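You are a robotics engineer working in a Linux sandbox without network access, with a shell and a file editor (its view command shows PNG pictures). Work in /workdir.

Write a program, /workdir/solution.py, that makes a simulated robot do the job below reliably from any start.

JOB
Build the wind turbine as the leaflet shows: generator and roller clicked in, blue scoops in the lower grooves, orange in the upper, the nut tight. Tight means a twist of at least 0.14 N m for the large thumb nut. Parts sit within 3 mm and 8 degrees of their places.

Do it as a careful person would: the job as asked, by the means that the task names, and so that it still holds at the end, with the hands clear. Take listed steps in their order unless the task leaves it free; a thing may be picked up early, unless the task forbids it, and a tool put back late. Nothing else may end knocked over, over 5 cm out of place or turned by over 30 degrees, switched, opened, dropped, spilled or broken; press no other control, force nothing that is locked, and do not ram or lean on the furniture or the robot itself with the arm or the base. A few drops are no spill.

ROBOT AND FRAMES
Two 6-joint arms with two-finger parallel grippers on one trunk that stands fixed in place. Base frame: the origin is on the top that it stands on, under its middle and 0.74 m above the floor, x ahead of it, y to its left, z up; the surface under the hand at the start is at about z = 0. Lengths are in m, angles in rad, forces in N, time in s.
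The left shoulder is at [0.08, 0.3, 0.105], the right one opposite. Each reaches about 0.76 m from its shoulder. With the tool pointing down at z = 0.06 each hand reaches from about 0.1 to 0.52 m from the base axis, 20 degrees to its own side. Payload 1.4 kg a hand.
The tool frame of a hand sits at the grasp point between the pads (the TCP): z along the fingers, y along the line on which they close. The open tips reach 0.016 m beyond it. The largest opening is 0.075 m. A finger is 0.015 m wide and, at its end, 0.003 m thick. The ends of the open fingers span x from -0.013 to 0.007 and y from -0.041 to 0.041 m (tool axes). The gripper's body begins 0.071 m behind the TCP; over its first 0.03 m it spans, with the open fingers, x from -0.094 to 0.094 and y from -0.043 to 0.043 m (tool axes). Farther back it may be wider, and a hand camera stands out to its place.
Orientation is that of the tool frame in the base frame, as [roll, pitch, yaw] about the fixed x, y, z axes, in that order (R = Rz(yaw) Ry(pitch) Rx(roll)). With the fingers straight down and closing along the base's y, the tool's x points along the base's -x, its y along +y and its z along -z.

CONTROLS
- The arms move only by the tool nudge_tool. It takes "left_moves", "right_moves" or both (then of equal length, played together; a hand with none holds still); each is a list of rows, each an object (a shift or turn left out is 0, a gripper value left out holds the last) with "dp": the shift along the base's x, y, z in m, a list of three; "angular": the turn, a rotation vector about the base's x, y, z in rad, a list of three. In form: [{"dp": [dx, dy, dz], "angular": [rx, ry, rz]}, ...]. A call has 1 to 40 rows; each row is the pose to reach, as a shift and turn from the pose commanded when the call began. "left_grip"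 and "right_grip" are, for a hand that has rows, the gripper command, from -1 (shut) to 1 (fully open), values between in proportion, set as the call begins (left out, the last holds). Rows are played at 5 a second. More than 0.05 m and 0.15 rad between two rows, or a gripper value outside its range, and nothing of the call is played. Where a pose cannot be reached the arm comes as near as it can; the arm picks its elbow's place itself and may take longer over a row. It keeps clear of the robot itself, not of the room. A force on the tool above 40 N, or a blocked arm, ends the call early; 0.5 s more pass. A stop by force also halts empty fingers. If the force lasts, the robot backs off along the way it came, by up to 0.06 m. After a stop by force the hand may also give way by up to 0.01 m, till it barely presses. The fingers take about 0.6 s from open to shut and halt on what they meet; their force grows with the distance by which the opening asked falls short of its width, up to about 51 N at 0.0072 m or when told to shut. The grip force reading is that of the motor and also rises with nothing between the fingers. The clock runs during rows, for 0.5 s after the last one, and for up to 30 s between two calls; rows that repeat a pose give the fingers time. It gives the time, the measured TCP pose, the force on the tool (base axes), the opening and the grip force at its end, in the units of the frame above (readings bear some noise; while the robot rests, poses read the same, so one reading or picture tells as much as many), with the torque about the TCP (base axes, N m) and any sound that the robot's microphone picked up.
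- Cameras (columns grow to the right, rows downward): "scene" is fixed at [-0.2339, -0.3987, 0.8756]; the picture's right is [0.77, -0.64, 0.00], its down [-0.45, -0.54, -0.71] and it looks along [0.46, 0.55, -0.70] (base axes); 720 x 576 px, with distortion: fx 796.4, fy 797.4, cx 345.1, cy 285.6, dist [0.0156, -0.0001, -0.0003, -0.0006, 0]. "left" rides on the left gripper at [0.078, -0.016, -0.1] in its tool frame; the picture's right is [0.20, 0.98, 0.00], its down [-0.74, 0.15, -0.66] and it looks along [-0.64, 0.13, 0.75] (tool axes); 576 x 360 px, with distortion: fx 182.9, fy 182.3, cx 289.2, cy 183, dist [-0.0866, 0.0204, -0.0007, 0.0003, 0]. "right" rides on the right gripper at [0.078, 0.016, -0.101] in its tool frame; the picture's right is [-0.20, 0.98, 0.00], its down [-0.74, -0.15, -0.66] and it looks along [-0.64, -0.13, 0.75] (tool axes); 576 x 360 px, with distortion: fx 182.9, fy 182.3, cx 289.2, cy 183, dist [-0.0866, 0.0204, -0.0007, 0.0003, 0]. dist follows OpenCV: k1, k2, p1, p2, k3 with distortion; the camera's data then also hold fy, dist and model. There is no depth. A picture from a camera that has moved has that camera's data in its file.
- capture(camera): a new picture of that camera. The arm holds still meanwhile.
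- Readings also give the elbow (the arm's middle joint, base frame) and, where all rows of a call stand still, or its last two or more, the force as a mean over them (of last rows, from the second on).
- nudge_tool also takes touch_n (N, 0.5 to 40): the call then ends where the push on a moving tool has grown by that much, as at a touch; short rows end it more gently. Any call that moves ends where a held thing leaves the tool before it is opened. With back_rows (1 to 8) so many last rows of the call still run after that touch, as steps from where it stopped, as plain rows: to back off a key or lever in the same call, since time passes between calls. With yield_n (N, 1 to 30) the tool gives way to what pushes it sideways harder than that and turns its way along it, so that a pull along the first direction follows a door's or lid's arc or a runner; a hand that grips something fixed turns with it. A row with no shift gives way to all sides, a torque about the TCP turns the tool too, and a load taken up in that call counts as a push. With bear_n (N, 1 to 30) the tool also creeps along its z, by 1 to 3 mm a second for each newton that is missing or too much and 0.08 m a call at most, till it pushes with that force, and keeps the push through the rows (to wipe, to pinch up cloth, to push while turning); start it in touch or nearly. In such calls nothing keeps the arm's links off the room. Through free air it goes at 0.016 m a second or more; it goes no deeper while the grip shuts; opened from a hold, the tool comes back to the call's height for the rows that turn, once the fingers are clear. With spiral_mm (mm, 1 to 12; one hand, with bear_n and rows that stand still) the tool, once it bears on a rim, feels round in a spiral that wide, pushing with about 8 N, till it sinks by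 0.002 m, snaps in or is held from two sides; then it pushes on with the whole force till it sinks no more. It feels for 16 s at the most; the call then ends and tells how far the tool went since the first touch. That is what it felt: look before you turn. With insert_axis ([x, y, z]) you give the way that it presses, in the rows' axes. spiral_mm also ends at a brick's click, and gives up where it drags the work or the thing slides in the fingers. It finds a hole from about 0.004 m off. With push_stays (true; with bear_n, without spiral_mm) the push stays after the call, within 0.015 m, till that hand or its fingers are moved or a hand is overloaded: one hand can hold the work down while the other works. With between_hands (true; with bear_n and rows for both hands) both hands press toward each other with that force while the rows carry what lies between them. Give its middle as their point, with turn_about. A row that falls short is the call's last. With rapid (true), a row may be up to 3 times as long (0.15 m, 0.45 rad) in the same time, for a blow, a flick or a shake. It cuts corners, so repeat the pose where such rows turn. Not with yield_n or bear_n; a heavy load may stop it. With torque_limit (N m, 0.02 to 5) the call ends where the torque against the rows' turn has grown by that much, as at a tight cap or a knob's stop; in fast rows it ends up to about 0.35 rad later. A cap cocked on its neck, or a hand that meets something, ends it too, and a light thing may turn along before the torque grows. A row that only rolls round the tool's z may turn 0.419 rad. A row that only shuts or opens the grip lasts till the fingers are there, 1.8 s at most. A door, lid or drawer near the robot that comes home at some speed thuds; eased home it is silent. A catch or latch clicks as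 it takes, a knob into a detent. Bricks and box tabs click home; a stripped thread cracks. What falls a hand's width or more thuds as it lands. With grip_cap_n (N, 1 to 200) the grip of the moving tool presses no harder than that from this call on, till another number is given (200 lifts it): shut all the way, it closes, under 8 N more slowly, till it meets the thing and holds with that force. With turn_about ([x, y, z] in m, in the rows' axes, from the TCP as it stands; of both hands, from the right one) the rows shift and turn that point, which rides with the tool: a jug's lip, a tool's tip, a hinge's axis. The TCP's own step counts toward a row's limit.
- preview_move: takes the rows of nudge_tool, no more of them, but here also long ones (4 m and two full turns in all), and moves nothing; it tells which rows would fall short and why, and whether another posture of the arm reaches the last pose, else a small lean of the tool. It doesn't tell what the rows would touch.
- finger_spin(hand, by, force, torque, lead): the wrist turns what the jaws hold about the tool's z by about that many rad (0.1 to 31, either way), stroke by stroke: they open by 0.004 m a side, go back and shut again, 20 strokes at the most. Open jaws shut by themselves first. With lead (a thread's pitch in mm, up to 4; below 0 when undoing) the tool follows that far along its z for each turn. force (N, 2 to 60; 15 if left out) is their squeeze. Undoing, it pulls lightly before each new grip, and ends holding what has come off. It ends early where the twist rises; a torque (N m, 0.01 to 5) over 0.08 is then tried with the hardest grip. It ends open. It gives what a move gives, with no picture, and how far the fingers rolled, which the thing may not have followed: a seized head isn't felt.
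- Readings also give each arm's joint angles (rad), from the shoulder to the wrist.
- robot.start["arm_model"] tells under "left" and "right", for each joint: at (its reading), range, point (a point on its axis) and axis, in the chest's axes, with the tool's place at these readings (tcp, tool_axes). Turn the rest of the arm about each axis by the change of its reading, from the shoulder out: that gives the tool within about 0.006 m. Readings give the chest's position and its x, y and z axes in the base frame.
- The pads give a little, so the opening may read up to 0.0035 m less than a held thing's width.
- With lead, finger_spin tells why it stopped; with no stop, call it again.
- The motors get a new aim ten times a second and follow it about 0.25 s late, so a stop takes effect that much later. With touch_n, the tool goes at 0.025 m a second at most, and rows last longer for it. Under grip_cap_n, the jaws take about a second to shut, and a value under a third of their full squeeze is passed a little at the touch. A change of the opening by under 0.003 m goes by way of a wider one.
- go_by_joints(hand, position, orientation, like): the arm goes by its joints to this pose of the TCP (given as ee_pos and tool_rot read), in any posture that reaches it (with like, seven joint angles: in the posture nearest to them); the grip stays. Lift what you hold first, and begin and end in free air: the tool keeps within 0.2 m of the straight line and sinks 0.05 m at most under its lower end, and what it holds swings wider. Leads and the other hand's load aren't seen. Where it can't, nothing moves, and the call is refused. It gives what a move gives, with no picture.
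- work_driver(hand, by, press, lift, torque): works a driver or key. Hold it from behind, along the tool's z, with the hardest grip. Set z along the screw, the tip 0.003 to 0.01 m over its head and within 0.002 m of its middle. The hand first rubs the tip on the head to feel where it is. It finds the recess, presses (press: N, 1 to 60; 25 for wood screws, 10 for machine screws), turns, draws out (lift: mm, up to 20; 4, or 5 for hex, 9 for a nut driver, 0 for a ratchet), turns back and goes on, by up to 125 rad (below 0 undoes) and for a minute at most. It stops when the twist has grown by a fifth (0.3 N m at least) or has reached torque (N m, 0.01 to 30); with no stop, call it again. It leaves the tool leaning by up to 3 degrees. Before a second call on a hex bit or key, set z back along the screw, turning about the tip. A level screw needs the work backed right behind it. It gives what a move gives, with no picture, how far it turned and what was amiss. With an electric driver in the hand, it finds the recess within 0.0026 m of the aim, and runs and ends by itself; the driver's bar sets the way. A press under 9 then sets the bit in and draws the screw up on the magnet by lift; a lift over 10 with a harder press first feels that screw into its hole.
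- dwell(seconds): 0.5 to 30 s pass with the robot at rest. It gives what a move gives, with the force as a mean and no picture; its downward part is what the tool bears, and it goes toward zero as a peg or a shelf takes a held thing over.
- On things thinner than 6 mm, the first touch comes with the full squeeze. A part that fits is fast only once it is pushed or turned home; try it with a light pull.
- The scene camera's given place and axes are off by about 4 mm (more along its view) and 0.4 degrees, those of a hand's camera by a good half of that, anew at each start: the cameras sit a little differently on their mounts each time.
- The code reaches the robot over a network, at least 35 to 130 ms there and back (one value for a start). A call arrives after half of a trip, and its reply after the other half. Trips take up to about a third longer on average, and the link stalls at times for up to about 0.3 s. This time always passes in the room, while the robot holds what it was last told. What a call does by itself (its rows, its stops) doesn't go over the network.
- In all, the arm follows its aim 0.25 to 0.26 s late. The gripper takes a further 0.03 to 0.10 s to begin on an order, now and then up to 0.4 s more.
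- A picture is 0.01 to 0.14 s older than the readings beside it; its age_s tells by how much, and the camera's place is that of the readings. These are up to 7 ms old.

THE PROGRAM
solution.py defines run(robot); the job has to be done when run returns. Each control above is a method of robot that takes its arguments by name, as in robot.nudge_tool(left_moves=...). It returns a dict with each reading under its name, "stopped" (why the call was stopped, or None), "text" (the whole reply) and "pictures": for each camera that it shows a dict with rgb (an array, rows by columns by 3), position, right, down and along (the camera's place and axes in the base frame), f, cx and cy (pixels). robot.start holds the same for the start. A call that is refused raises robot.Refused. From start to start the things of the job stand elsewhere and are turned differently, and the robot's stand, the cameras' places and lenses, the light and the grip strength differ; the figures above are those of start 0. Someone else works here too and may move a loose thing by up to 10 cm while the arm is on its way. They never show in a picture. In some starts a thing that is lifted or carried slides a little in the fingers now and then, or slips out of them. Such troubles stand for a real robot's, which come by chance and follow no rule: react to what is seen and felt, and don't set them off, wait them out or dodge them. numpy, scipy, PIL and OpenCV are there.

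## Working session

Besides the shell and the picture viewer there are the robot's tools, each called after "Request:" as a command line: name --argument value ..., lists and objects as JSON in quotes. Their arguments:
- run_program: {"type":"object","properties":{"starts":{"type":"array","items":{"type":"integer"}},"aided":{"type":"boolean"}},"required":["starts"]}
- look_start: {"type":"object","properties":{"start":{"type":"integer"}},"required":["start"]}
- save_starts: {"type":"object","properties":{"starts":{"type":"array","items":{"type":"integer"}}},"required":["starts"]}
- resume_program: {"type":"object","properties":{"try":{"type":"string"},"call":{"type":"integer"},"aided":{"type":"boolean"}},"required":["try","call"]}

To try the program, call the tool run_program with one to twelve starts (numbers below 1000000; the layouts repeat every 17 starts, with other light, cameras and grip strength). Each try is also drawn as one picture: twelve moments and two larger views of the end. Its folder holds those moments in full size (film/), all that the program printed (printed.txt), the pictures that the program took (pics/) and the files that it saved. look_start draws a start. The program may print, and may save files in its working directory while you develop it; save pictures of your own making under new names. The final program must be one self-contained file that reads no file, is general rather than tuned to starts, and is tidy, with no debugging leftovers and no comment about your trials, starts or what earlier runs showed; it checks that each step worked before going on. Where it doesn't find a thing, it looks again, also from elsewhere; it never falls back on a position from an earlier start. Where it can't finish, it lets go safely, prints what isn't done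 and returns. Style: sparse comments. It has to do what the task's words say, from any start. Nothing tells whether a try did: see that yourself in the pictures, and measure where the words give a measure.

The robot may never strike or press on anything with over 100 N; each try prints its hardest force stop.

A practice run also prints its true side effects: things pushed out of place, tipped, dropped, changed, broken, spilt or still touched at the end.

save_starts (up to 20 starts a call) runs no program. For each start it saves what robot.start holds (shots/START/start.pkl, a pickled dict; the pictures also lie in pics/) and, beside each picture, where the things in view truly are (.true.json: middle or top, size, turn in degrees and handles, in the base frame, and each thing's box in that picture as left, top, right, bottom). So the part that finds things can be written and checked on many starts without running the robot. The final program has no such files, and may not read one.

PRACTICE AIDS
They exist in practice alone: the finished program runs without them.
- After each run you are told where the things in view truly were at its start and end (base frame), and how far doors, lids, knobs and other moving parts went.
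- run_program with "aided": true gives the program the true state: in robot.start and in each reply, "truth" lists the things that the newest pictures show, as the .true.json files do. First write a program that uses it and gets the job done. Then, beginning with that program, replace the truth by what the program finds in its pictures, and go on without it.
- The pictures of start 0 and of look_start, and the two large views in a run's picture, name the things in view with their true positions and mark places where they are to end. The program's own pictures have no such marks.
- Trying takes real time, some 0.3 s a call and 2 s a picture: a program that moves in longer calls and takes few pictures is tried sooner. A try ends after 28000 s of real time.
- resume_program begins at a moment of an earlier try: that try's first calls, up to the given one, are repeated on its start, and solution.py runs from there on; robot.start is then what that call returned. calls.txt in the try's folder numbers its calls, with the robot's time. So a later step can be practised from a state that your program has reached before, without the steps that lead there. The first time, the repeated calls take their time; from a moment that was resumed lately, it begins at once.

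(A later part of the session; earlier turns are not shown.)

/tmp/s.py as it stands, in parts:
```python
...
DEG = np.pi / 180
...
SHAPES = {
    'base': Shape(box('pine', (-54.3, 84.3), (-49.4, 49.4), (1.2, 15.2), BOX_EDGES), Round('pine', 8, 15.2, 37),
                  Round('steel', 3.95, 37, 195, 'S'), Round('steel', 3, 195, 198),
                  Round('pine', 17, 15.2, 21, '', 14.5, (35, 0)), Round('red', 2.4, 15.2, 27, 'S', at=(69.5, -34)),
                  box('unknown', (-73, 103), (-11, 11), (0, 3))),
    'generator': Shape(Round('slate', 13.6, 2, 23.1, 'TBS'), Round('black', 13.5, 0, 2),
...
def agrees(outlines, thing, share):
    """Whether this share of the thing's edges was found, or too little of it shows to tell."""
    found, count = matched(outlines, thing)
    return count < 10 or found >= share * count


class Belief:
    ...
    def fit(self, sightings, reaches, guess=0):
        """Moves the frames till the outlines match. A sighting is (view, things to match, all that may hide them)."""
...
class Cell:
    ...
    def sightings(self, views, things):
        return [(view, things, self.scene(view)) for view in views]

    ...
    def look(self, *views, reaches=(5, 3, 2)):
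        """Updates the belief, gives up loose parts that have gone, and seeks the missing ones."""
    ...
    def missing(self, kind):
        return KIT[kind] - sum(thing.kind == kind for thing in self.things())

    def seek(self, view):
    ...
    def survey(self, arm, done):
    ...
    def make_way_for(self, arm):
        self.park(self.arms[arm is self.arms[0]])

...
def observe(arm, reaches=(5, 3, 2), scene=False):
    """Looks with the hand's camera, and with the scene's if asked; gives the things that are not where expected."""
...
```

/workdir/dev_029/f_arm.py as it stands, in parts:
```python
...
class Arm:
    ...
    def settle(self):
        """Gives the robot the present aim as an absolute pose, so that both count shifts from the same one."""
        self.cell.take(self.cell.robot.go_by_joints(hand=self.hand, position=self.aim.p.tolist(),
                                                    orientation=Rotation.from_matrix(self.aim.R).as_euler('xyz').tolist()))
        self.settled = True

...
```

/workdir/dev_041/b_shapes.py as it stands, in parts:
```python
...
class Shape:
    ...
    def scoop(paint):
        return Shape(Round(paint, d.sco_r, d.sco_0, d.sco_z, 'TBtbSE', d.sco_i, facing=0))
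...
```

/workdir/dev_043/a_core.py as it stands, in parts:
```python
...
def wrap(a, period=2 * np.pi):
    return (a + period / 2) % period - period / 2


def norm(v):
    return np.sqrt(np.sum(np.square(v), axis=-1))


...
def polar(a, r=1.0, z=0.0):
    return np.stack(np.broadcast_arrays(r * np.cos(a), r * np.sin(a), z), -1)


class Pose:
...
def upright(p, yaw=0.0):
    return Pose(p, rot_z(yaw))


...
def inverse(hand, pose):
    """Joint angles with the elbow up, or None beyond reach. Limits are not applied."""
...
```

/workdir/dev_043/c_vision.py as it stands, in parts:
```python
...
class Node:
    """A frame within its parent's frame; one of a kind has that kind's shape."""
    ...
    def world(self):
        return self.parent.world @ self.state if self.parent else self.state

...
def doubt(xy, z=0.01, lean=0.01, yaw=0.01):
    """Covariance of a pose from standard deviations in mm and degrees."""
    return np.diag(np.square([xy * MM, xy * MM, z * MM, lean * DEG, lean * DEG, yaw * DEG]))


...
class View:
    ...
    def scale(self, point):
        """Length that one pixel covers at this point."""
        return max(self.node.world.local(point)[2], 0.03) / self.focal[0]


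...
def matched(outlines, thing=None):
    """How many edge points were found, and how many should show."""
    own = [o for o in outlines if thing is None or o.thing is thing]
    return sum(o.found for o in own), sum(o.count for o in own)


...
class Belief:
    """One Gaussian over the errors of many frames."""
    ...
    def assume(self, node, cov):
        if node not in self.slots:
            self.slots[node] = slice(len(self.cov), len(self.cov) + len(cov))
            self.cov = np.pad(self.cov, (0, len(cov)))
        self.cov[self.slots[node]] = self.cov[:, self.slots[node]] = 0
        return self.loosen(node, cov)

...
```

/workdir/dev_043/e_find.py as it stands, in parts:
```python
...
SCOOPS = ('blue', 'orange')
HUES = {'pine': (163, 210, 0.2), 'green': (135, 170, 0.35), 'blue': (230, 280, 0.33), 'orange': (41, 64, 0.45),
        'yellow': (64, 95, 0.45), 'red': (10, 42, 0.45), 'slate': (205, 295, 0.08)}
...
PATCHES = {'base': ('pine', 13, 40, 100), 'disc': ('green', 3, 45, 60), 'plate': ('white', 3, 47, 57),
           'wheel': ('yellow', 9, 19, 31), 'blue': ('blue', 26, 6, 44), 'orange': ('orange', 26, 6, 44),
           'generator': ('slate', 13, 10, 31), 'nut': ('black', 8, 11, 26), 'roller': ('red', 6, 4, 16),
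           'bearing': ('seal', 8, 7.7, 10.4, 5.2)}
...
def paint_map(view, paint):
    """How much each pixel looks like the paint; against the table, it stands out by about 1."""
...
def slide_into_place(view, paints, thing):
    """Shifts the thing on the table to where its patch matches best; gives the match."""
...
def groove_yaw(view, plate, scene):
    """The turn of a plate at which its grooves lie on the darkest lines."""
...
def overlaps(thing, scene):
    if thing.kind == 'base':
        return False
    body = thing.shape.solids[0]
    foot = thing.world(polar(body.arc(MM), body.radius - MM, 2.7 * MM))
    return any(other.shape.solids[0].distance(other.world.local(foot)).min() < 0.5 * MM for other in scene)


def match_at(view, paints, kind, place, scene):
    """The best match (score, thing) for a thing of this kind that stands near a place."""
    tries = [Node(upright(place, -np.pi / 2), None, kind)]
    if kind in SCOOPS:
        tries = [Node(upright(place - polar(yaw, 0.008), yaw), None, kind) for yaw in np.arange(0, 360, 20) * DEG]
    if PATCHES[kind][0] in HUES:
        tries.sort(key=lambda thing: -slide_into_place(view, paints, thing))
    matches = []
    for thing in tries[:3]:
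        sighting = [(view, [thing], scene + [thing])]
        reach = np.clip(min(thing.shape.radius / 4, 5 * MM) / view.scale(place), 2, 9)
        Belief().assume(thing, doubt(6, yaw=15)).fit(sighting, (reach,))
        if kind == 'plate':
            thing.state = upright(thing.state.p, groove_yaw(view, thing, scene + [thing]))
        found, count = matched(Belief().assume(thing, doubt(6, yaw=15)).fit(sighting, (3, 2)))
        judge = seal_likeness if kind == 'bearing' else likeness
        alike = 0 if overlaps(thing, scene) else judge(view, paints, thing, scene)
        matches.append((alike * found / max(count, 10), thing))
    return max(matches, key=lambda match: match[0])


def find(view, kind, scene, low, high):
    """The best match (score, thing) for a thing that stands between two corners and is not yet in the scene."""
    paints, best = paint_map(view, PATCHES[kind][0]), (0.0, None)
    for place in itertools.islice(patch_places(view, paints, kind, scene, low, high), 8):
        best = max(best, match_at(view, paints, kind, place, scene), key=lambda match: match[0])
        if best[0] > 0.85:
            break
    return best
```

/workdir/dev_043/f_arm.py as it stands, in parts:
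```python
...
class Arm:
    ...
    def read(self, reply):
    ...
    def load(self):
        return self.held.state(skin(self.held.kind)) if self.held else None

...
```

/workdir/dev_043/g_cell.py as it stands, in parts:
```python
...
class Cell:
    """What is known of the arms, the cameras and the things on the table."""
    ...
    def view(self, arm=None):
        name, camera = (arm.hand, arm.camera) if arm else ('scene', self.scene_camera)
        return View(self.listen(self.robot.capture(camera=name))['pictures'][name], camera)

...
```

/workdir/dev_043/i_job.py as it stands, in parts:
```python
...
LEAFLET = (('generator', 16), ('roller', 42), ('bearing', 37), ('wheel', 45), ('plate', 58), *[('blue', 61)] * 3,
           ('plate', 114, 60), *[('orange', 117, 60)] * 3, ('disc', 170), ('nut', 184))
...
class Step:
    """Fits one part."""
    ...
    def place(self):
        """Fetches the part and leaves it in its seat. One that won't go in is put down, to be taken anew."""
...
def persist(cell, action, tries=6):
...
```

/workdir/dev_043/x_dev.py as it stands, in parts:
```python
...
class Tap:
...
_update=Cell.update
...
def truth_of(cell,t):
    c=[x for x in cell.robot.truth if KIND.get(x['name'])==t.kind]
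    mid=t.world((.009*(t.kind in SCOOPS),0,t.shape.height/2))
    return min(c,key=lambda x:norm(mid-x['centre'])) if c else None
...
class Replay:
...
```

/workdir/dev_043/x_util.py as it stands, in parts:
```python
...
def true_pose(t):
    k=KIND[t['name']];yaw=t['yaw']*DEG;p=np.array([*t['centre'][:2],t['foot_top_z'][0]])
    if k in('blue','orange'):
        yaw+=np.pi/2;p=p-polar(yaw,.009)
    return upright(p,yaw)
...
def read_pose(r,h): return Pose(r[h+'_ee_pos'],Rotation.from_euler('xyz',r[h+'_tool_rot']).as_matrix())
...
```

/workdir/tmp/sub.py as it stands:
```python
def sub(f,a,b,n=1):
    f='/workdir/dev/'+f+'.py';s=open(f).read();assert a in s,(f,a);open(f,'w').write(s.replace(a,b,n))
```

View /workdir/tmp/a.png

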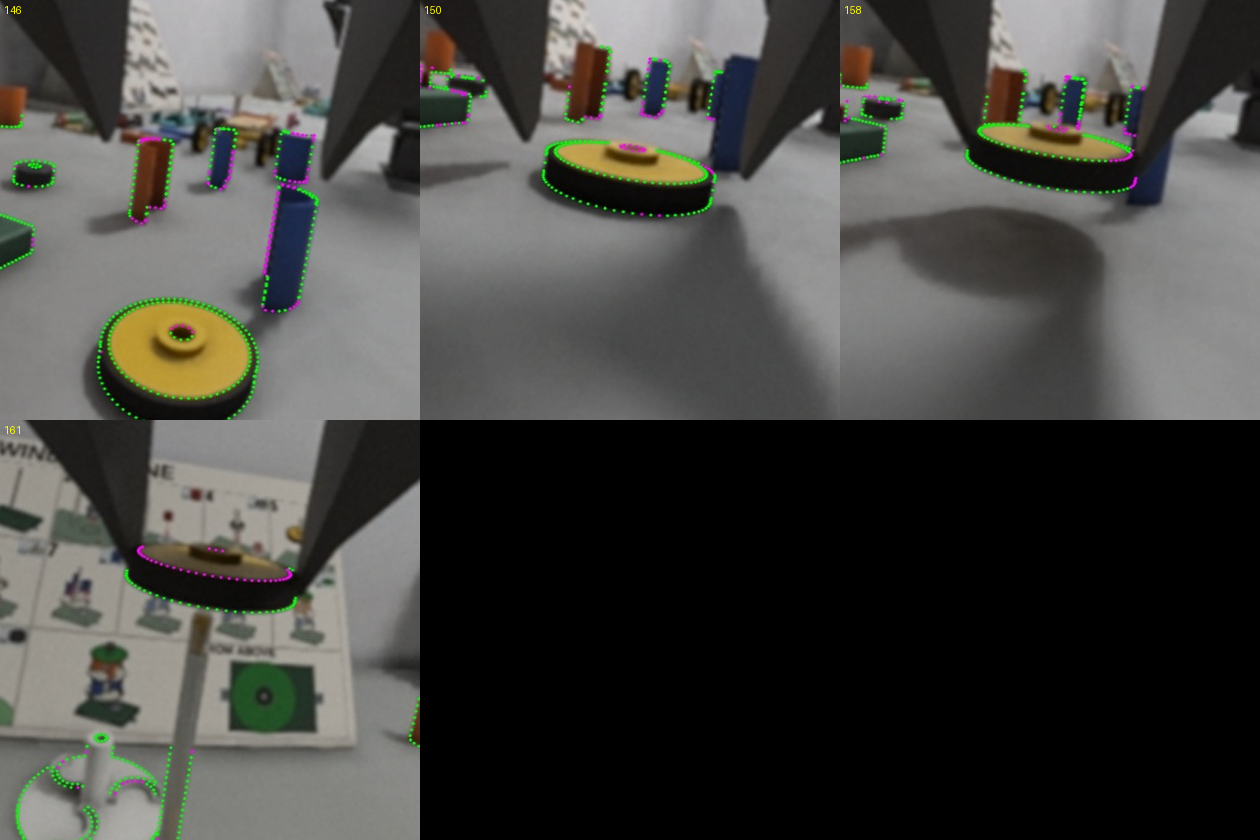

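```bash
cd /workdir && for r in 107 120 124; do echo == $r; grep -E "plan (blue|orange)|closed|(blue|orange) (lined|entered)|Trying|slid" runs/043_start$r/v.txt | awk '/plan (blue|orange)/{if(n>2)printf "%s",b; b="";n=0} {b=b substr($0,1,125) "\n"} /lined|entered/{n++} END{if(n>2)printf "%s",b}' | head -42; done
```

```text
== 107
plan blue 2.8 left [185. 121.] tilt 7 arc 18 spot None
closed [-0.15 -0.06  0.7 ] gap 4.0
[355] blue lined off 1.3 2.1 11.6 | err 1.1 1.2 -1 | foot 72 tilt 3 (0.4) | F 7.4 -3.4 2.6
[367] blue entered off -0.6 0.1 5 | err 1.1 0.3 -0.6 | foot 65 tilt 3 (0.7) | F 1.3 -0.1 2.8
[370] blue lined off 0.4 1.1 13 | err 1.2 1.2 -1.6 | foot 74 tilt 3 (0.5) | F -7.9 3.4 -3.3
[382] blue entered off 1 0.6 4.7 | err 1 1.6 -0.8 | foot 65 tilt 3 (0.3) | F 1.8 -2.2 5.6
[385] blue lined off -0.5 0.4 11.3 | err 1.3 1.3 -1.3 | foot 72 tilt 3 (0.3) | F 7.7 -4.2 2.4
[397] blue entered off -0.6 -1 4.8 | err 1 0.1 -0.7 | foot 65 tilt 3 (0.7) | F -1.9 2 0.7
[401] blue lined off 0.3 2.4 13.4 | err 1.9 1.4 -2.1 | foot 74 tilt 4 (0.5) | F -7.3 4.6 -3.4
[413] blue entered off -0.3 1.4 4.7 | err 0.6 0.4 -1.7 | foot 65 tilt 4 (0.4) | F 4.5 -3.1 8.4
[416] blue lined off -0.4 3.4 11.6 | err 1.4 1.4 -0.8 | foot 72 tilt 4 (0.3) | F 6.6 -3.5 2.8
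[425] blue entered off 0.2 -1.8 4.5 | err 0.8 1.1 -0.9 | foot 65 tilt 4 (0.7) | F -0.9 1 1.3
[428] blue lined off 0.6 1.6 13.6 | err 2.6 1.1 -1.9 | foot 74 tilt 4 (1.0) | F -6.7 4.4 -3
[441] blue entered off 0.9 -0.5 4.6 | err 2.4 0.9 -1.9 | foot 65 tilt 5 (0.3) | F 3.4 -2.8 5.8
[445] blue lined off 1.9 0.5 14.3 | err 3.2 1.1 -1.3 | foot 75 tilt 5 (1.4) | F -7.4 2.9 -3.6
[457] blue entered off -0 0.3 4.9 | err 1.2 1 -1.7 | foot 65 tilt 5 (1.7) | F -6.3 4.1 -3.1
[460] blue lined off 2 1.9 13.8 | err 2.7 0.8 -1.8 | foot 74 tilt 5 (1.5) | F -8.2 3.8 -4.3
[472] blue entered off 0.7 -0.6 4.7 | err 1.3 0.4 -2 | foot 65 tilt 5 (1.8) | F -6 4.9 -2.7
[475] blue lined off 2.2 1.6 13.2 | err 3.3 1 -1.4 | foot 73 tilt 6 (0.9) | F -0.5 -1.2 1.4
[489] blue entered off 1.7 1.4 4.3 | err 3 0.7 -2.3 | foot 65 tilt 6 (0.6) | F 6.5 -3.9 8.6
[492] blue lined off 2.5 2.2 13.3 | err 3 0.1 -2.2 | foot 74 tilt 5 (1.5) | F -7 4.1 -4.4
[498] blue entered off 0.9 -0.7 6.9 | err 2 -0.1 -1.6 | foot 68 tilt 3 (2.7) | F -5.4 5 -4.4
[501] blue lined off 3.1 1.3 13.2 | err 3.5 -0.1 -2.3 | foot 74 tilt 6 (0.9) | F -7.9 4.4 -3.6
[512] blue entered off 2.3 -1.1 4.7 | err 2.9 -1.5 -1.9 | foot 65 tilt 6 (0.6) | F 7.4 -2.5 9
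[515] blue lined off 2.8 -0.1 11.7 | err 2.9 -0.3 -1.8 | foot 72 tilt 5 (1.1) | F -4 1.8 -3.5
[521] blue entered off 0.7 -0.2 7.9 | err 1.2 0 -1.8 | foot 69 tilt 4 (2.7) | F -5.1 4.5 -3.7
Trying again: the blue did not go in.
plan blue 2.5 left [ 287. -122.] tilt 40 arc -36 spot None
closed [ 0.64  1.14 -1.49] gap 4.0
[560] blue lined off 1.3 1.3 12.6 | err -0.9 -0 0.8 | foot 72 tilt 1 (0.4) | F -0.9 0.3 2
[572] blue entered off 1.7 -0.9 4.1 | err -0.6 0.7 0.4 | foot 64 tilt 1 (0.6) | F -4 4.6 2
[575] blue lined off -0.5 0.7 13.3 | err -1.8 -0.6 1.4 | foot 72 tilt 1 (0.6) | F -2.2 2.9 -3.7
[585] blue entered off 5.6 -2.3 7.3 | err -1.8 -0.7 0.4 | foot 67 tilt 1 (0.5) | F -2.4 5.3 -2.8
[588] blue lined off -2.4 2.2 12.4 | err -1.6 -0.7 0.6 | foot 72 tilt 0 (0.1) | F 4.3 -4.1 2.2
[602] blue entered off 0 0.5 0.6 | err -1 0.3 0.7 | foot 60 tilt 1 (0.7) | F 0 -2.2 4
plan blue 3.1 left [249. 409.] tilt 7 arc 18 spot None
closed [-0.27 -1.46 -0.05] gap 4.0
[643] blue lined off -0.4 -0.5 11.8 | err -0 0.5 0.1 | foot 72 tilt 0 (0.4) | F 8 -4 2.5
[654] blue entered off -0.7 0.2 5.4 | err 0.5 1.3 -0.3 | foot 66 tilt 1 (0.7) | F 2.4 -1.6 2.9
[657] blue lined off -0.6 1.7 13.3 | err 0.9 0.6 -0.4 | foot 74 tilt 1 (0.3) | F -7.6 3.9 -3.5
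[675] blue entered off 0.3 0.8 -0.9 | err 1 0.6 -0.6 | foot 60 tilt 1 (0.4) | F 5 -3.4 8.8
closed [-0.1  -0.24  0.03] gap 16.2
== 120
plan blue 1.8 left [383. -69.] tilt 40 arc 9 spot None
closed [ 0.11 -0.34  0.18] gap 4.1
[256] blue lined off 1.2 -1.1 14.3 | err -0 -0.1 0.2 | foot 74 tilt 1 (0.8) | F -0.2 -0.6 -3.5
[263] blue entered off -5 1.6 6.7 | err 0.1 -0.5 -0.3 | foot 67 tilt 0 (0.0) | F 3.6 -1 1.7
[266] blue lined off 0.4 -0.1 12.5 | err -0.5 -0.2 0.4 | foot 72 tilt 0 (0.1) | F -3.7 2.2 -3.5
[283] blue entered off 0.4 -0.2 0.1 | err -0.5 -0.3 0 | foot 60 tilt 0 (0.2) | F -1.6 0.6 6.9
plan blue 2.9 left [191. -73.] tilt 7 arc 18 spot None
closed [ 0.72  0.95 -0.  ] gap 3.7
[353] blue lined off -0.1 -0.1 10.8 | err -0.1 0 0.1 | foot 71 tilt 0 (0.2) | F 6.7 -1 2.3
[364] blue entered off -0.1 0.4 5.4 | err 0.5 0.5 -0.3 | foot 66 tilt 1 (0.7) | F -4.7 1.3 -1
[367] blue lined off 2.1 0.4 13.7 | err -0.2 0.5 -0 | foot 74 tilt 1 (0.7) | F -7.2 1.8 -3.6
[379] blue entered off 0.6 0.4 5.3 | err 0.6 0.5 -0.5 | foot 66 tilt 0 (0.1) | F 3.4 -0.8 6.7
[382] blue lined off -1.8 -0.2 11.5 | err 0.1 -0.4 -0.2 | foot 72 tilt 0 (0.1) | F 6.6 -0.7 3.8
[392] blue entered off -0 -0.9 5.9 | err -0.4 -0 -0.9 | foot 66 tilt 1 (0.6) | F -6.6 2.1 -1.1
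[395] blue lined off 0.8 0 13.9 | err 0.6 0.8 0.1 | foot 74 tilt 1 (1.0) | F -6.6 1.6 -3.8
[412] blue entered off 0 1.5 -0.1 | err 0.9 0.3 0.1 | foot 60 tilt 1 (0.9) | F -1.3 0.5 2.9
closed [ 1.21 -0.64  0.03] gap 16.3
plan orange 1.5 left [453. -71.] tilt 30 arc -14 spot None
closed [ 0.61  0.96 -0.98] gap 3.7
[489] orange lined off -0.4 1.4 12.6 | err -1.1 0.5 -0.2 | foot 129 tilt 2 (0.6) | F -1 -0.2 2.7
[498] orange entered off 1.6 0.4 6.1 | err -1.3 0.2 -0.8 | foot 122 tilt 2 (1.2) | F 2.4 -1.9 6.7
[502] orange lined off 1.9 -0.2 12.7 | err -0.3 -0.3 0 | foot 129 tilt 1 (0.5) | F 1.3 -0.5 1
[517] orange entered off 0.7 0.6 0.5 | err -0.3 0.5 -0.3 | foot 116 tilt 1 (0.3) | F 1.8 -2.9 8.3
plan orange 2.6 left [268. 332.] tilt 20 arc 7 spot None
closed [-0.35 -0.08 -0.21] gap 3.3
[591] orange lined off -0.5 -0.4 11.2 | err 0.1 0 0.7 | foot 127 tilt 1 (0.3) | F 5.6 -2.7 4.6
[603] orange entered off 0.7 -0.8 4.9 | err 0 -0.2 -0.5 | foot 121 tilt 1 (0.6) | F -6 1.8 -3.7
[606] orange lined off 1.6 -1.8 13.7 | err -0.2 -0.2 0.2 | foot 130 tilt 1 (0.3) | F -5.8 2.3 -4.5
[622] orange entered off 0.8 -0.3 -0 | err 0.2 0.1 0.5 | foot 116 tilt 1 (0.3) | F 5.2 -1.6 6.9
closed [0.28 0.43 0.7 ] gap 18.9
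closed [0.86 0.06 0.24] gap 28.1
== 124
plan orange 1.6 left [ 273. -194.] tilt 30 arc -29 spot None
closed [0.81 0.77 0.12] gap 3.6
[487] orange lined off -0.1 2.1 11.6 | err -0.8 0.5 -0.2 | foot 128 tilt 0 (0.2) | F 2.7 -4.7 3.4
[497] orange entered off 1.7 -0.9 6.2 | err -1.1 -0.3 0.5 | foot 122 tilt 1 (0.8) | F -2.6 4.8 -1.6
[500] orange lined off 2.2 0.3 13.2 | err -0.6 -0.4 0.4 | foot 129 tilt 1 (0.3) | F -3.6 4.3 -4.9
[511] orange entered off 2 -0.7 6.1 | err -1.7 -0.4 0.3 | foot 122 tilt 1 (0.3) | F 0.3 -3 4.1
[514] orange lined off -2.9 2.5 11.5 | err -0.7 0.4 0.8 | foot 127 tilt 1 (0.8) | F 4.7 -4 2.8
[532] orange entered off -0.1 -1 -0.7 | err -1 0.1 -0.3 | foot 116 tilt 1 (0.7) | F -3.2 4.9 -0.2
```

```bash
cd /workdir && cat > tmp/t53.py <<'EOF'
import sys;sys.path.insert(0,'/workdir/dev')
from x_util import *
run,a,b=sys.argv[1],int(sys.argv[2]),int(sys.argv[3])
f=open('/workdir/runs/'+run+'/log.pkl','rb');p0=None
while f.peek(1):
    n,name,k,r=pickle.load(f)
    if a<=n<=b and name in('go_by_joints','nudge_tool'):
        P=read_pose(r,'left');q=inverse('left',P)
        if p0 is None: p0,q0=P.p,q;print('q',q)
        s=''
        if name=='go_by_joints':
            A=Pose(k['position'],Rotation.from_euler('xyz',k['orientation']).as_matrix());s=f"aim {((A.p-p0)*1e3).round(1)} lag {((inverse('left',A)-q)*1e3).round(1)}"
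        print(n,name[:2],((P.p-p0)*1e3).round(1),'dq',((q-q0)*1e3).round(1),s)
EOF
python3 tmp/t53.py 043_start120 255 264 | tr -s ' '; python3 tmp/t53.py 043_start107 573 586 | tr -s ' '; python3 tmp/t53.py 043_start124 486 498 | tr -s ' '
```

```text
q [-0.39 -0.45 0.68 -0.92 -0.13 -0.07]
256 nu [0. 0. 0.] dq [0. 0. 0. 0. 0. 0.] 
257 go [-0.2 0. 0.8] dq [-1.9 -2.8 -0.7 1.2 3.1 1.6] aim [-2.4 0.7 0.2] lag [ 4. -4.8 2.8 7.5 -10.3 -9.7]
258 go [-0.9 0.8 0.6] dq [ 1.3 -8.3 3.9 0.6 -0.4 -2.3] aim [-3.1 1.5 -0.8] lag [ 3. -3.3 4.3 6.3 -8.2 -7.5]
259 go [-2. 1.4 -0.1] dq [ 1.8 -11.8 7.5 2.5 -0.6 -2.8] aim [-3.4 1.8 -1.8] lag [ 3.4 -1.6 5.5 1.4 -8.7 -7.7]
260 go [-1.9 2.3 -1.2] dq [ 6.8 -9.2 8.6 3.3 -4.2 -5.4] aim [-3. 1.7 -2.8] lag [-1.1 -2.2 7.4 -4.2 -5.4 -5.5]
261 go [-2.5 2.2 -2.6] dq [ 5.7 -8.5 12.4 2. -4.5 -6.3] aim [-2.4 1. -3.8] lag [-2. 0.5 5.8 -8.7 -3.7 -3. ]
262 go [-3.3 1.4 -5. ] dq [-0.3 -6.1 18.3 -2. 0. -2.6] aim [-1.3 0.2 -4.8] lag [ 2.3 3.2 1.1 -11.3 -7.2 -5.4]
263 go [-5.6 2.3 -7.4] dq [ 1.6 -12.5 29.4 -2.2 -3.9 -4.4] aim [-4.4 1.6 -6.2] lag [ 0.9 -4.3 2.8 -9.9 -3.6 -4. ]
264 nu [-5.1 3.2 0.4] dq [ 5.1 -16.4 2.8 23.4 -3.8 -6. ] 
q [-0.9 -0. 0.32 -0.85 0.44 0.71]
573 nu [0. 0. 0.] dq [0. 0. 0. 0. 0. 0.] 
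574 nu [0.6 0.3 3.4] dq [ 3.1 2.1 -17.1 19.3 -0.7 12.1] 
576 go [0.2 0.5 3.3] dq [ 2.2 2.5 -17.9 22.3 0.6 14.1] aim [1.9 2.1 3.2] lag [ 3.4 2.6 -2. 3. 8.6 9.8]
577 go [1.1 1.2 2.1] dq [ 5.2 6.2 -18. 22.1 0.8 13.3] aim [3.2 1.2 2.2] lag [ 2. 4.6 -3.5 -1.5 7.6 9.1]
578 go [1.1 0.5 0. ] dq [ 4.6 15. -21.4 24.7 -0.3 14.4] aim [ 4.1 -0.1 1.2] lag [ 2.2 2. -2.4 -7.8 8.9 8.3]
579 go [ 2.2 0.3 -0.8] dq [ 5.8 19. -22.1 21.5 1.2 13.4] aim [ 5.1 -1.2 0.2] lag [ 1.2 4.1 -3.8 -8.6 7.3 9.1]
580 go [ 2.4 -0.9 -2.2] dq [ 4.3 23. -20.6 15.8 1. 13. ] aim [ 5.4 -2.2 -0.8] lag [ 1.6 4.1 -5.6 -6.2 8.1 10.6]
581 go [ 2.5 -1.7 -2.1] dq [ 3.1 24.2 -21.6 14.3 1.2 14. ] aim [ 5.5 -2.6 -1.8] lag [ 2. 4.5 -2.2 -8.3 8.2 10.3]
582 go [ 2.7 -1.9 -2.1] dq [ 3.7 24.3 -21.5 12.6 -0.3 12.2] aim [ 5.2 -2.5 -2.8] lag [ 1. 4.1 1.9 -10.5 10. 12.6]
583 go [ 3. -2.2 -3. ] dq [ 3.5 24.3 -17.1 5.9 0.6 12.8] aim [ 5. -2.2 -3.8] lag [ 1.1 2.8 2.8 -7.7 9.1 12. ]
584 go [ 4.3 -2.5 -3.3] dq [ 2.6 22.3 -9.9 -7.3 7.9 13.4] aim [ 4.4 -1.7 -4.8] lag [ 1.6 2.2 2.1 1.7 2. 11.8]
585 go [ 6.1 -3.2 -2.6] dq [ 5. 26.9 -16.4 -7.9 8.5 13.5] aim [ 6.3 -2.6 -3.2] lag [ 2.4 4. -4.2 7.4 -0.2 8.7]
586 nu [ 6.6 -2.8 3.9] dq [ 6. 26.8 -42.4 20.2 10.5 15.1] 
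q [-0.85 0.14 -0.12 -0.36 0.39 0.89]
486 nu [0. 0. 0.] dq [0. 0. 0. 0. 0. 0.] 
488 go [ 0.1 -0.7 0.1] dq [-0.6 0.9 -1.2 -1.1 -1.1 -0. ] aim [ 2.5 -1.6 0.9] lag [-2.5 1.5 -1.7 -6.2 14.4 12.2]
489 go [-0.3 -2.1 0.1] dq [-4.5 1.4 -1.1 -3.3 0.7 4.4] aim [ 2.5 -2.5 -0.1] lag [-0.4 2.9 0.1 -7. 13.3 9.7]
490 go [-0.5 -2.2 -1.2] dq [-4.9 2.8 1.7 -4.5 0.5 6. ] aim [ 2.3 -2.7 -1.1] lag [-0.9 0.9 1.8 -9.7 13.8 8.9]
491 go [-0.2 -2.6 -1.3] dq [-5.4 2.4 3.2 -7.6 1.7 7.4] aim [ 2.3 -3. -2.1] lag [ -0.7 1.3 4.4 -10.4 12.7 7.9]
492 go [-0.4 -2.3 -2.9] dq [ -4.5 1.1 10.8 -12.7 -0.2 5.4] aim [ 2.1 -2.9 -3.1] lag [-2. 1.1 2.6 -9.4 14.8 10.3]
493 go [-0.7 -2.4 -4.9] dq [ -6. 0.6 19.1 -18.3 1.5 7.5] aim [ 2.1 -3. -4.1] lag [-0.5 0.9 -0.9 -8. 13. 8.2]
494 go [ 0.6 -2.4 -5.5] dq [ -3.9 2. 20.6 -23. 2.7 7.4] aim [ 2.3 -3.1 -5.1] lag [-2.7 -0.2 1.5 -7.3 11.8 8.3]
495 go [ 0.8 -2.8 -5.9] dq [ -4.6 0.9 24.1 -27.8 3.6 7.9] aim [ 2.3 -3.1 -6.1] lag [-2. 0. 2.9 -6.6 10.9 7.8]
496 go [ 0.6 -2.9 -5.7] dq [ -4.6 -2.7 28. -31.9 2.3 7.3] aim [ 2.3 -3.1 -7.1] lag [-2. 2.8 3.9 -6.7 12.2 8.4]
497 go [ 1. -3.1 -5.3] dq [ -4.9 -1.9 26. -31.9 4. 7. ] aim [ 3.1 -3.3 -6. ] lag [-0.3 5.2 -2. -2.5 10.1 7.3]
498 nu [ 1.6 -3.3 0.7] dq [ -4.1 9.5 -12.4 -0.8 4.3 7.1] 
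```

```bash
cd /workdir && cat > tmp/e53.py <<'EOF'
from sub import sub
f='/workdir/dev/e_find.py';s=open(f).read()
a=s.index('def match_at(');b=s.index('def find(')
s=s[:a]+'''def settle(view, paints, thing, scene):
    """Fits the thing's outline to the view; gives the score of that match, from 0 to 1."""
    sighting = [(view, [thing], scene + [thing])]
    reach = np.clip(min(thing.shape.radius / 4, 5 * MM) / view.scale(thing.world.p), 2, 9)
    Belief().assume(thing, doubt(6, yaw=15)).fit(sighting, (reach,))
    if thing.kind == 'plate':
        thing.state = upright(thing.state.p, groove_yaw(view, thing, scene + [thing]))
    found, count = matched(Belief().assume(thing, doubt(6, yaw=15)).fit(sighting, (3, 2)))
    judge = seal_likeness if thing.kind == 'bearing' else likeness
    return 0 if overlaps(thing, scene) else judge(view, paints, thing, scene) * found / max(count, 10)


def match_at(view, paints, kind, place, scene):
    """The best match (score, thing) for a thing of this kind that stands near a place."""
    tries = [Node(upright(place, -np.pi / 2), None, kind)]
    if kind in SCOOPS:
        tries = [Node(upright(place - polar(yaw, 0.008), yaw), None, kind) for yaw in np.arange(0, 360, 20) * DEG]
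    if PATCHES[kind][0] in HUES:
        tries.sort(key=lambda thing: -slide_into_place(view, paints, thing))
    return max(((settle(view, paints, thing, scene), thing) for thing in tries[:3]), key=lambda match: match[0])


def misread(view, scoop, scene):
    """Whether a scoop of the scene matches the view clearly better when it faces another way."""
    paints, scene = paint_map(view, scoop.kind), [thing for thing in scene if thing is not scoop]
    own = settle(view, paints, Node(scoop.world, None, scoop.kind), scene)
    score, other = match_at(view, paints, scoop.kind, scoop.world((0.008, 0, 0)), scene)
    debug('misread?', round(own, 2), round(score, 2), round(wrap(other.world.yaw - scoop.world.yaw) / DEG))
    return score > max(own + 0.15, 0.6) and abs(wrap(other.world.yaw - scoop.world.yaw)) > 25 * DEG


'''+s[b:]
open(f,'w').write(s)
EOF
PYTHONPATH=tmp python3 tmp/e53.py
cat > tmp/t54.py <<'EOF'
import sys,os;sys.path.insert(0,'/workdir/dev');os.chdir('/workdir/tmp/f')
from x_dev import *
import x_dev,io
run,k0,k1=sys.argv[1],int(sys.argv[2]),int(sys.argv[3])
out=sys.stdout
def update(self,views,reaches=(5,3,2)):
    o,odd=x_dev._update(self,views,reaches)
    for p in self.loose:
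        if p.kind in SCOOPS and p not in odd:
            for v in views:
                f,c=matched([x for x in o if x.view is v],p)
                x=truth_of(self,p);bad=x and abs(wrap(p.world.yaw-true_pose(x).yaw))>.4 and norm(p.world.p-true_pose(x).p)<.06
                if c>=10 and (f<.8*c or bad):
                    b=io.StringIO()
                    with contextlib.redirect_stdout(b): m=misread(v,p,self.scene(v))
                    print(self.robot.n,'s' if v.node is self.scene_camera else 'h',p.kind[0],f'{f}/{c} {v.scale(p.world.p)*1e3:.1f}mm',b.getvalue()[9:-1],'BAD' if bad else '','MISREAD' if m else '',end=' | ',file=out,flush=True)
    return o,odd
Cell.update=update
for k in range(k0,k1):
    n=pickle.load(open(f'/workdir/runs/{run}/state_s{k}.pkl','rb'))[1]
    with contextlib.redirect_stdout(io.StringIO()):
        cell=load(Replay(run,n),f'{run}/state_s{k}')
        if not hasattr(cell,'lost'): cell.lost=[]
        try: persist(cell,Step(cell,*LEAFLET[k]).run)
        except (EOFError,Setback) as e: print(e,file=out)
    print(file=out)
EOF
(timeout 550 python3 tmp/t54.py 043_start123 8 12 > tmp/o1.txt 2>&1 & timeout 550 python3 tmp/t54.py 043_start123 0 4 > tmp/o2.txt 2>&1; timeout 300 python3 tmp/t54.py 043_start110 0 4 >> tmp/o2.txt 2>&1; wait); cat tmp/o2.txt tmp/o1.txt
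```

```text
21 s o 11/11 2.8mm 0.61 0.57 -3 BAD  | 35 s o 11/11 2.8mm 0.61 0.51 -5 BAD  | 76 s o 11/11 2.8mm 0.59 0.58 -3 BAD  | 
80 h b 8/12 2.2mm 0.0 0.0 -135   | 80 s o 9/11 2.8mm 0.45 0.43 -6 BAD  | 84 h o 22/30 1.5mm 0.67 0.8 -11   | 95 s o 9/11 2.8mm 0.56 0.56 1 BAD  | 124 s o 9/11 2.8mm 0.56 0.48 -5 BAD  | 
128 h b 15/32 1.7mm 0.4 0.03 96   | 128 h o 34/48 1.6mm 0 0 10   | 128 h o 7/23 2.5mm 0.0 0.91 -102 BAD MISREAD | 128 s o 10/11 2.8mm 0.55 0.6 -4 BAD  | 128 h o 34/48 1.6mm 0 0 10   | 137 h b 7/13 1.5mm 0 0 16   | 137 h b 7/13 1.5mm 0 0 16   | 140 s o 20/39 2.7mm 0.32 0.92 -128 BAD MISREAD | 164 s o 30/47 2.7mm 0.34 0.94 -128 BAD MISREAD | 
168 h b 16/36 1.5mm 0.19 0.32 59   | 168 h b 19/25 1.9mm 0 0 -166   | 
36 h b 10/14 0.6mm 0.0 0.0 27   | 36 h b 44/64 1.1mm 0.76 0.75 -1   | 36 h o 56/120 0.7mm 0.31 0.31 0   | 38 h b 5/10 0.6mm 0.0 0.0 50   | 38 h o 65/123 0.6mm 0.37 0.37 0   | 56 h b 19/26 0.7mm 0.0 0.0 26   | 56 h b 49/62 1.2mm 0.81 0.82 -2   | 56 h o 58/122 0.7mm 0.32 0.32 0   | 56 h b 7/16 1.2mm 0.0 0.0 15   | 
60 h b 28/48 1.2mm 0.73 0.74 2   | 64 h b 19/35 1.1mm 0.55 0.58 0   | 64 h b 24/36 0.5mm 0.0 0.0 -96   | 70 h b 33/48 1.1mm 0.75 0.75 0   | 70 h b 39/49 0.6mm 0.0 0.0 -45   | 73 h o 114/158 0.7mm 0.57 0.56 0   | 75 h o 48/91 0.7mm 0.42 0.42 0   | 102 h b 25/40 1.0mm 0.85 0.85 -3   | 102 h o 54/84 0.7mm 0.48 0.49 0   | 

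146 h b 42/84 1.1mm 0.47 0.74 0   | 146 h b 26/44 2.1mm 0.59 0.67 -171   | 146 h o 40/62 1.5mm 0.69 0.68 0   | 146 h o 125/159 0.6mm 0.74 0.74 0   | 146 h b 18/39 2.5mm 0.38 0.61 -50  MISREAD | 150 h b 26/41 2.1mm 0.72 0.73 176   | 150 h o 60/103 0.6mm 0.52 0.43 -20   | 158 h b 40/57 2.1mm 0.55 0.4 -176   | 158 h o 87/121 0.6mm 0.69 0.69 0   | 158 h b 10/19 2.4mm 0.0 0.12 -99   | 

504 h o 11/14 2.2mm 0 0 31   | 504 h o 10/14 2.2mm 0 0 31   | 
587 s o 10/10 2.8mm 0.61 0.6 -1 BAD  | 
590 s o 7/10 2.8mm 0.45 0.93 -102 BAD MISREAD | 591 h o 29/42 2.2mm 0.62 0.96 -78 BAD MISREAD | 593 s o 14/16 2.8mm 0.51 0.93 -84 BAD MISREAD | 594 h o 10/13 1.7mm 0.0 0.0 50 BAD  | 599 h o 39/65 0.9mm 0.12 0.95 -86 BAD MISREAD | 599 s o 13/16 2.8mm 0.52 0.87 -85 BAD MISREAD | 603 h o 45/59 0.8mm 0.36 0.97 -85 BAD MISREAD | 616 h o 52/68 0.9mm 0.12 0.98 -99 BAD MISREAD | 616 s o 7/11 2.8mm 0.58 0.92 -103 BAD MISREAD | 620 h o 48/64 0.9mm 0.13 0.97 -99 BAD MISREAD | 620 s o 5/11 2.8mm 0.57 0.93 -106 BAD MISREAD | 624 h o 39/54 0.8mm 0.4 0.28 59 BAD  | 631 h o 22/51 0.9mm 0.11 0.96 -108 BAD MISREAD | 631 s o 8/13 2.8mm 0.51 0.87 -113 BAD MISREAD | 635 h o 33/49 0.8mm 0.37 0.21 109 BAD  | 
```

```bash
cd /workdir && cat > tmp/e54.py <<'EOF'
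from sub import sub
sub('e_find','''    debug('misread?', round(own, 2), round(score, 2), round(wrap(other.world.yaw - scoop.world.yaw) / DEG))
    return score > max(own + 0.15, 0.6)''','''    return score > max(own + 0.2, 0.75)''')
sub('g_cell','self.base, self.loose, self.fitted, self.clicks = None, [], [], 0','self.base, self.loose, self.lost, self.fitted, self.clicks = None, [], [], [], 0')
sub('g_cell','''self.fitted + self.loose + others''','''self.fitted + self.loose + self.lost + others''')
sub('g_cell','''        odd = self.update(views, reaches)[1]
        for part in set(odd) & set(self.loose):
            again = Belief().assume(part, doubt(4, yaw=15)).fit(self.sightings(views, [part]), (6, 3, 2))
            self.belief.assume(part, doubt(2, yaw=8))
            if not agrees(again, part, 0.65):
                self.loose.remove(part)
        for view in views:
            self.seek(view)
        return odd
''','''        outlines, odd = self.update(views, reaches)
        for part in [part for part in self.loose if not agrees(outlines, part, 0.85)]:
            if part in odd and not self.refit(part, views):
                self.lose(part)
            elif part.kind in SCOOPS and any(misread(view, part, self.scene(view)) for view in views):
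                debug('misread', part.kind)
                self.lose(part)
        for view in views:
            self.seek(view)
        return odd

    def refit(self, part, views):
        """Follows a loose part that has been nudged a little, if it shows there."""
        before = part.state
        outlines = Belief().assume(part, doubt(4, yaw=15)).fit(self.sightings(views, [part]), (6, 3, 2))
        self.belief.assume(part, doubt(2, yaw=8))
        if not agrees(outlines, part, 0.65):
            part.state = before
        return part.state is not before

    def lose(self, part):
        """Gives up a part's place, but keeps clear of it till the part has been found again."""
        self.loose.remove(part)
        self.lost.append(part)
''')
sub('g_cell','''        self.loose.append(part)
        SHAPES''','''        self.loose.append(part)
        self.lost = [old for old in self.lost if self.missing(old.kind) and norm(old.world.p - part.world.p) > 0.025]
        SHAPES''')
sub('g_cell','''        """Looks round with one hand after the other till a loose part of this kind is known."""
        def known():
            return any(part.kind == kind for part in self.loose)

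        if not known():
            self.look(self.view(self.arms[0]), self.view())
        for arm in self.arms:
            if not known():
                self.make_way_for(arm)
                self.survey(arm, known)
        if not known():
''','''        """Looks round with one hand after the other till all parts of this kind are known."""
        if self.missing(kind):
            self.look(*[self.view(arm) for arm in self.arms if arm.calibrated and not arm.parked], self.view())
        for arm in self.arms:
            if self.missing(kind):
                self.make_way_for(arm)
                self.survey(arm, lambda: not self.missing(kind))
        if not any(part.kind == kind for part in self.loose):
''')
sub('i_job','cell.loose.remove(plan.part)','cell.lose(plan.part)')
sub('i_job',"    if part not in observe(arm):\n","    if part not in observe(arm) and part in cell.loose:\n")
sub('h_plan','''(30, 7, 40, 20, 0), ()),''','''(30, 7, 40, 20, 0), (50, 60)),''')
sub('h_plan','''(30, 40, 20, 10, 0), ()),''','''(30, 40, 20, 10, 0), (50, 60)),''')
sub('h_plan','''        if kind in SCOOPS:
            for arc''','''        spare = 7 * (rank >= len(hold.tilts))
        if kind in SCOOPS:
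            for arc''')
sub('h_plan','yield 0.3 * rank + arc ** 2,','yield 0.3 * rank + arc ** 2 + spare,')
sub('h_plan','yield 0.5 * rank + 7 * (rank >= len(hold.tilts)),','yield 0.5 * rank + spare,')
sub('x_dev',"cell.robot=Tap(robot,n)\n    SHAPES","cell.robot=Tap(robot,n);cell.__dict__.setdefault('lost',[])\n    SHAPES")
EOF
PYTHONPATH=tmp python3 tmp/e54.py; python3 build.py /tmp/s.py; cat tmp/t32.py dev/x_fake.py
```

```text
1990 lines; longest 122
import sys,os;sys.path.insert(0,'/workdir/dev');os.chdir('/workdir/tmp/f')
from x_fake import *
np.set_printoptions(precision=1)
def mk(i):
    d,parts,base=load_start(i);r=type('R',(),dict(start=d));cell=Cell(r);cell.base=base;cell.loose=parts
    SHAPES['other kit'].solids[0].clearings=[base.world.local(p.world.p)[:2] for p in parts]
    cell.fixtures.append(Node(Pose(), base, 'leaflets'));cell.bounds += [Node(Pose(), base, kind) for kind in ('wall', 'other kit')]
    return cell
if __name__=='__main__':
  for i in map(int,sys.argv[1:]):
    cell=mk(i);out=[];t0=time.time()
    for step in LEAFLET:
        st=Step(cell,*step);k=st.kind;own,holds=zip(*grasps(k));E=st.efforts([seated(k,g) for g in holds],1.5);part=Node(Pose(),None,k);best=E.min(0).argmin()
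        if any(p.kind==k for p in cell.loose):
            try:
                p=plan_fetch(cell,k,holds,np.array(own),E.min(1));part=p.part;out.append(f'{k[:3]} {p.cost:.1f}'+(p.arm.hand[0].upper() if p.spot else ''))
                if not p.spot: best=st.efforts([p.grasp])[0].argmin()
            except Setback: part=[p for p in cell.loose if p.kind==k][0];out.append(f'{k[:3]} NONE fit{E.min():.1f} {(part.world.p[:2]*1e3).round()} {part.world.yaw/DEG:.0f}')
            cell.loose.remove(part)
        else: out.append(f'{k[:3]} -{E.min():.1f}')
        part.state,part.parent=st.seats[best].state,st.seats[best].parent;cell.fitted.append(part)
    print(i,', '.join(out),round(time.time()-t0),flush=True)
"""Kinematic stand-in for the robot, to debug program logic offline."""
from x_dev import *
LOG[0]=0
RGB=np.array(list(COLOURS.values()),np.float32)
WIDTH={'generator':28,'roller':14,'bearing':22,'wheel':56,'plate':18,'blue':2,'orange':2,'disc':18,'nut':30}
class Fake:
    class Refused(Exception): pass
    def __init__(s,i):
        s.start,s.parts,s.base=load_start(i);s.t=0;s.rng=np.random.default_rng(i);s.twin=Cell(s);s.arms={a.hand:a for a in s.twin.arms}
        s.twin.base=s.base;s.twin.loose=s.parts;s.twin.fixtures.append(Node(Pose(),s.base,'leaflets'));s.turn=0
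        for k in KIT:
            while s.twin.missing(k):
                p=s.base.world.p+[s.rng.uniform(-.2,.12),s.rng.uniform(-.3,.35),0]
                if all(norm(p-t.world.p)>t.shape.radius+SHAPES[k].radius+.025 for t in s.twin.things()) and norm(p[:2]-(.06,.3))>.18: s.parts.append(Node(Pose(p),None,k))
        s.pose={h:a.reading for h,a in s.arms.items()};s.cmd=dict(s.pose);s.gap={h:.075 for h in SIDE};s.held={h:None for h in SIDE}
        for a in s.arms.values(): a.tool.correct(s.rng.normal(size=24)*np.sqrt(Tool.VARIANCE)*.6,0)
        s.pics=dict(s.start['pictures']);s.start=dict(s.start,pictures={c:s.capture(c)['pictures'][c] for c in s.pics},truth=s.truth())
    def truth(s):
        N={v:k for k,v in KIND.items()}
        return [dict(name=N[t.kind],centre=t.world((.009*(t.kind in SCOOPS),0,t.shape.height/2)).tolist(),yaw=t.world.yaw/DEG-90*(t.kind in SCOOPS),tilt=round(t.world.lean/DEG),foot_top_z=[t.world.p[2],0]) for t in s.parts]
    def capture(s,camera):
        node=s.twin.scene_camera if camera=='scene' else s.arms[camera].camera;pic=s.pics[camera];v=View(pic,node);h,w=pic['rgb'].shape[:2]
        if 'rays' not in pic: pic['rays']=v.rays(np.stack(np.meshgrid(np.arange(w),np.arange(h)),-1).astype(float))@node.world.R
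        im=RGB[cast(s.twin.scene(v),node.world.p,pic['rays']@node.world.R.T)[1]].reshape(h,w,3)
        return dict(pictures={camera:dict(pic,rgb=cv2.GaussianBlur(im,(0,0),.8).astype(np.uint8))},text='',truth=s.truth())
    def reply(s):
        r=dict(time=round(s.t,1),stopped=None,text=s.__dict__.pop('sound',''))
        for h,P in s.pose.items(): r.update({h+'_ee_pos':P.p.tolist(),h+'_tool_rot':Rotation.from_matrix(P.R).as_euler('xyz').tolist(),h+'_finger_gap':s.gap[h],h+'_contact_force':[0,0,0],h+'_wrist_torque':[0,0,.6*(s.turn>12)],h+'_grip_force':0,h+'_joint angles':[0]*7})
        return s.twin.take(r)
    def floor(s,t):
        if norm((t.world.p-s.base.world.p)[:2])>.045: return 0
        return dict(generator=16,roller=42,bearing=37,wheel=45,plate=58+56*any(x.kind=='plate' and x is not t and x.world.p[2]>.03 for x in s.parts),blue=61,orange=117,disc=170,nut=184)[t.kind]*MM
    def go_by_joints(s,hand,position,orientation,like=None):
        d=Pose(position,Rotation.from_euler('xyz',orientation).as_matrix()).minus(s.cmd[hand]);return s.nudge_tool(**{hand+'_moves':[dict(dp=d[:3].tolist(),angular=d[3:].tolist())]})
    def dwell(s,seconds): s.t+=seconds;return s.reply()
    def nudge_tool(s,**k):
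        for h,a in s.arms.items():
            rows=k.get(h+'_moves')
            if not rows: continue
            st=np.array([[0]*6]+[r['dp']+r['angular'] for r in rows]);ps=[s.cmd[h].plus(x) for x in st];d=np.array([b.minus(c) for c,b in zip(ps,ps[1:])])
            assert len(rows)<=40 and norm(d[:,:3]).max()<=.05 and norm(d[:,3:]).max()<=.15,d
            g=k.get(h+'_grip');t=s.held[h]
            if g is not None:
                g=.0375*(g+1)
                if t and g>s.gap[h]:
                    W=t.world;z=s.floor(t);t.parent=None;t.state=upright((*W.p[:2],z),W.yaw);s.held[h]=t=None;print(f'   (fake: fell {(W.p[2]-z)*1000:.0f} mm)')
                elif not t:
                    for x in s.parts:
                        if g<WIDTH[x.kind]*MM<s.gap[h] and min(q.distance(x.world.local(a.tool.world([(0.003,0,.012)])))[0] for q in x.shape.solids)<.003:
                            x.state=a.tool.world.inv()@x.world;x.parent=a.tool;s.held[h]=t=x;s.gap[h]=WIDTH[x.kind]*MM-.0005;break
                if not t: s.gap[h]=g
            s.pose[h]=s.cmd[h]=ps[-1];s.t+=.2*len(rows)+.5
            if t:
                s.reply();s.pose[h]=s.pose[h].raised(max(0,s.floor(t)-t.world.p[2]));s.turn+='torque_limit' in k
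                if t.kind in CLICKERS and s.floor(t)>max(t.world.p[2],0) and not hasattr(t,'snap'): t.snap=s.sound='heard: snap'
        return s.reply()
```

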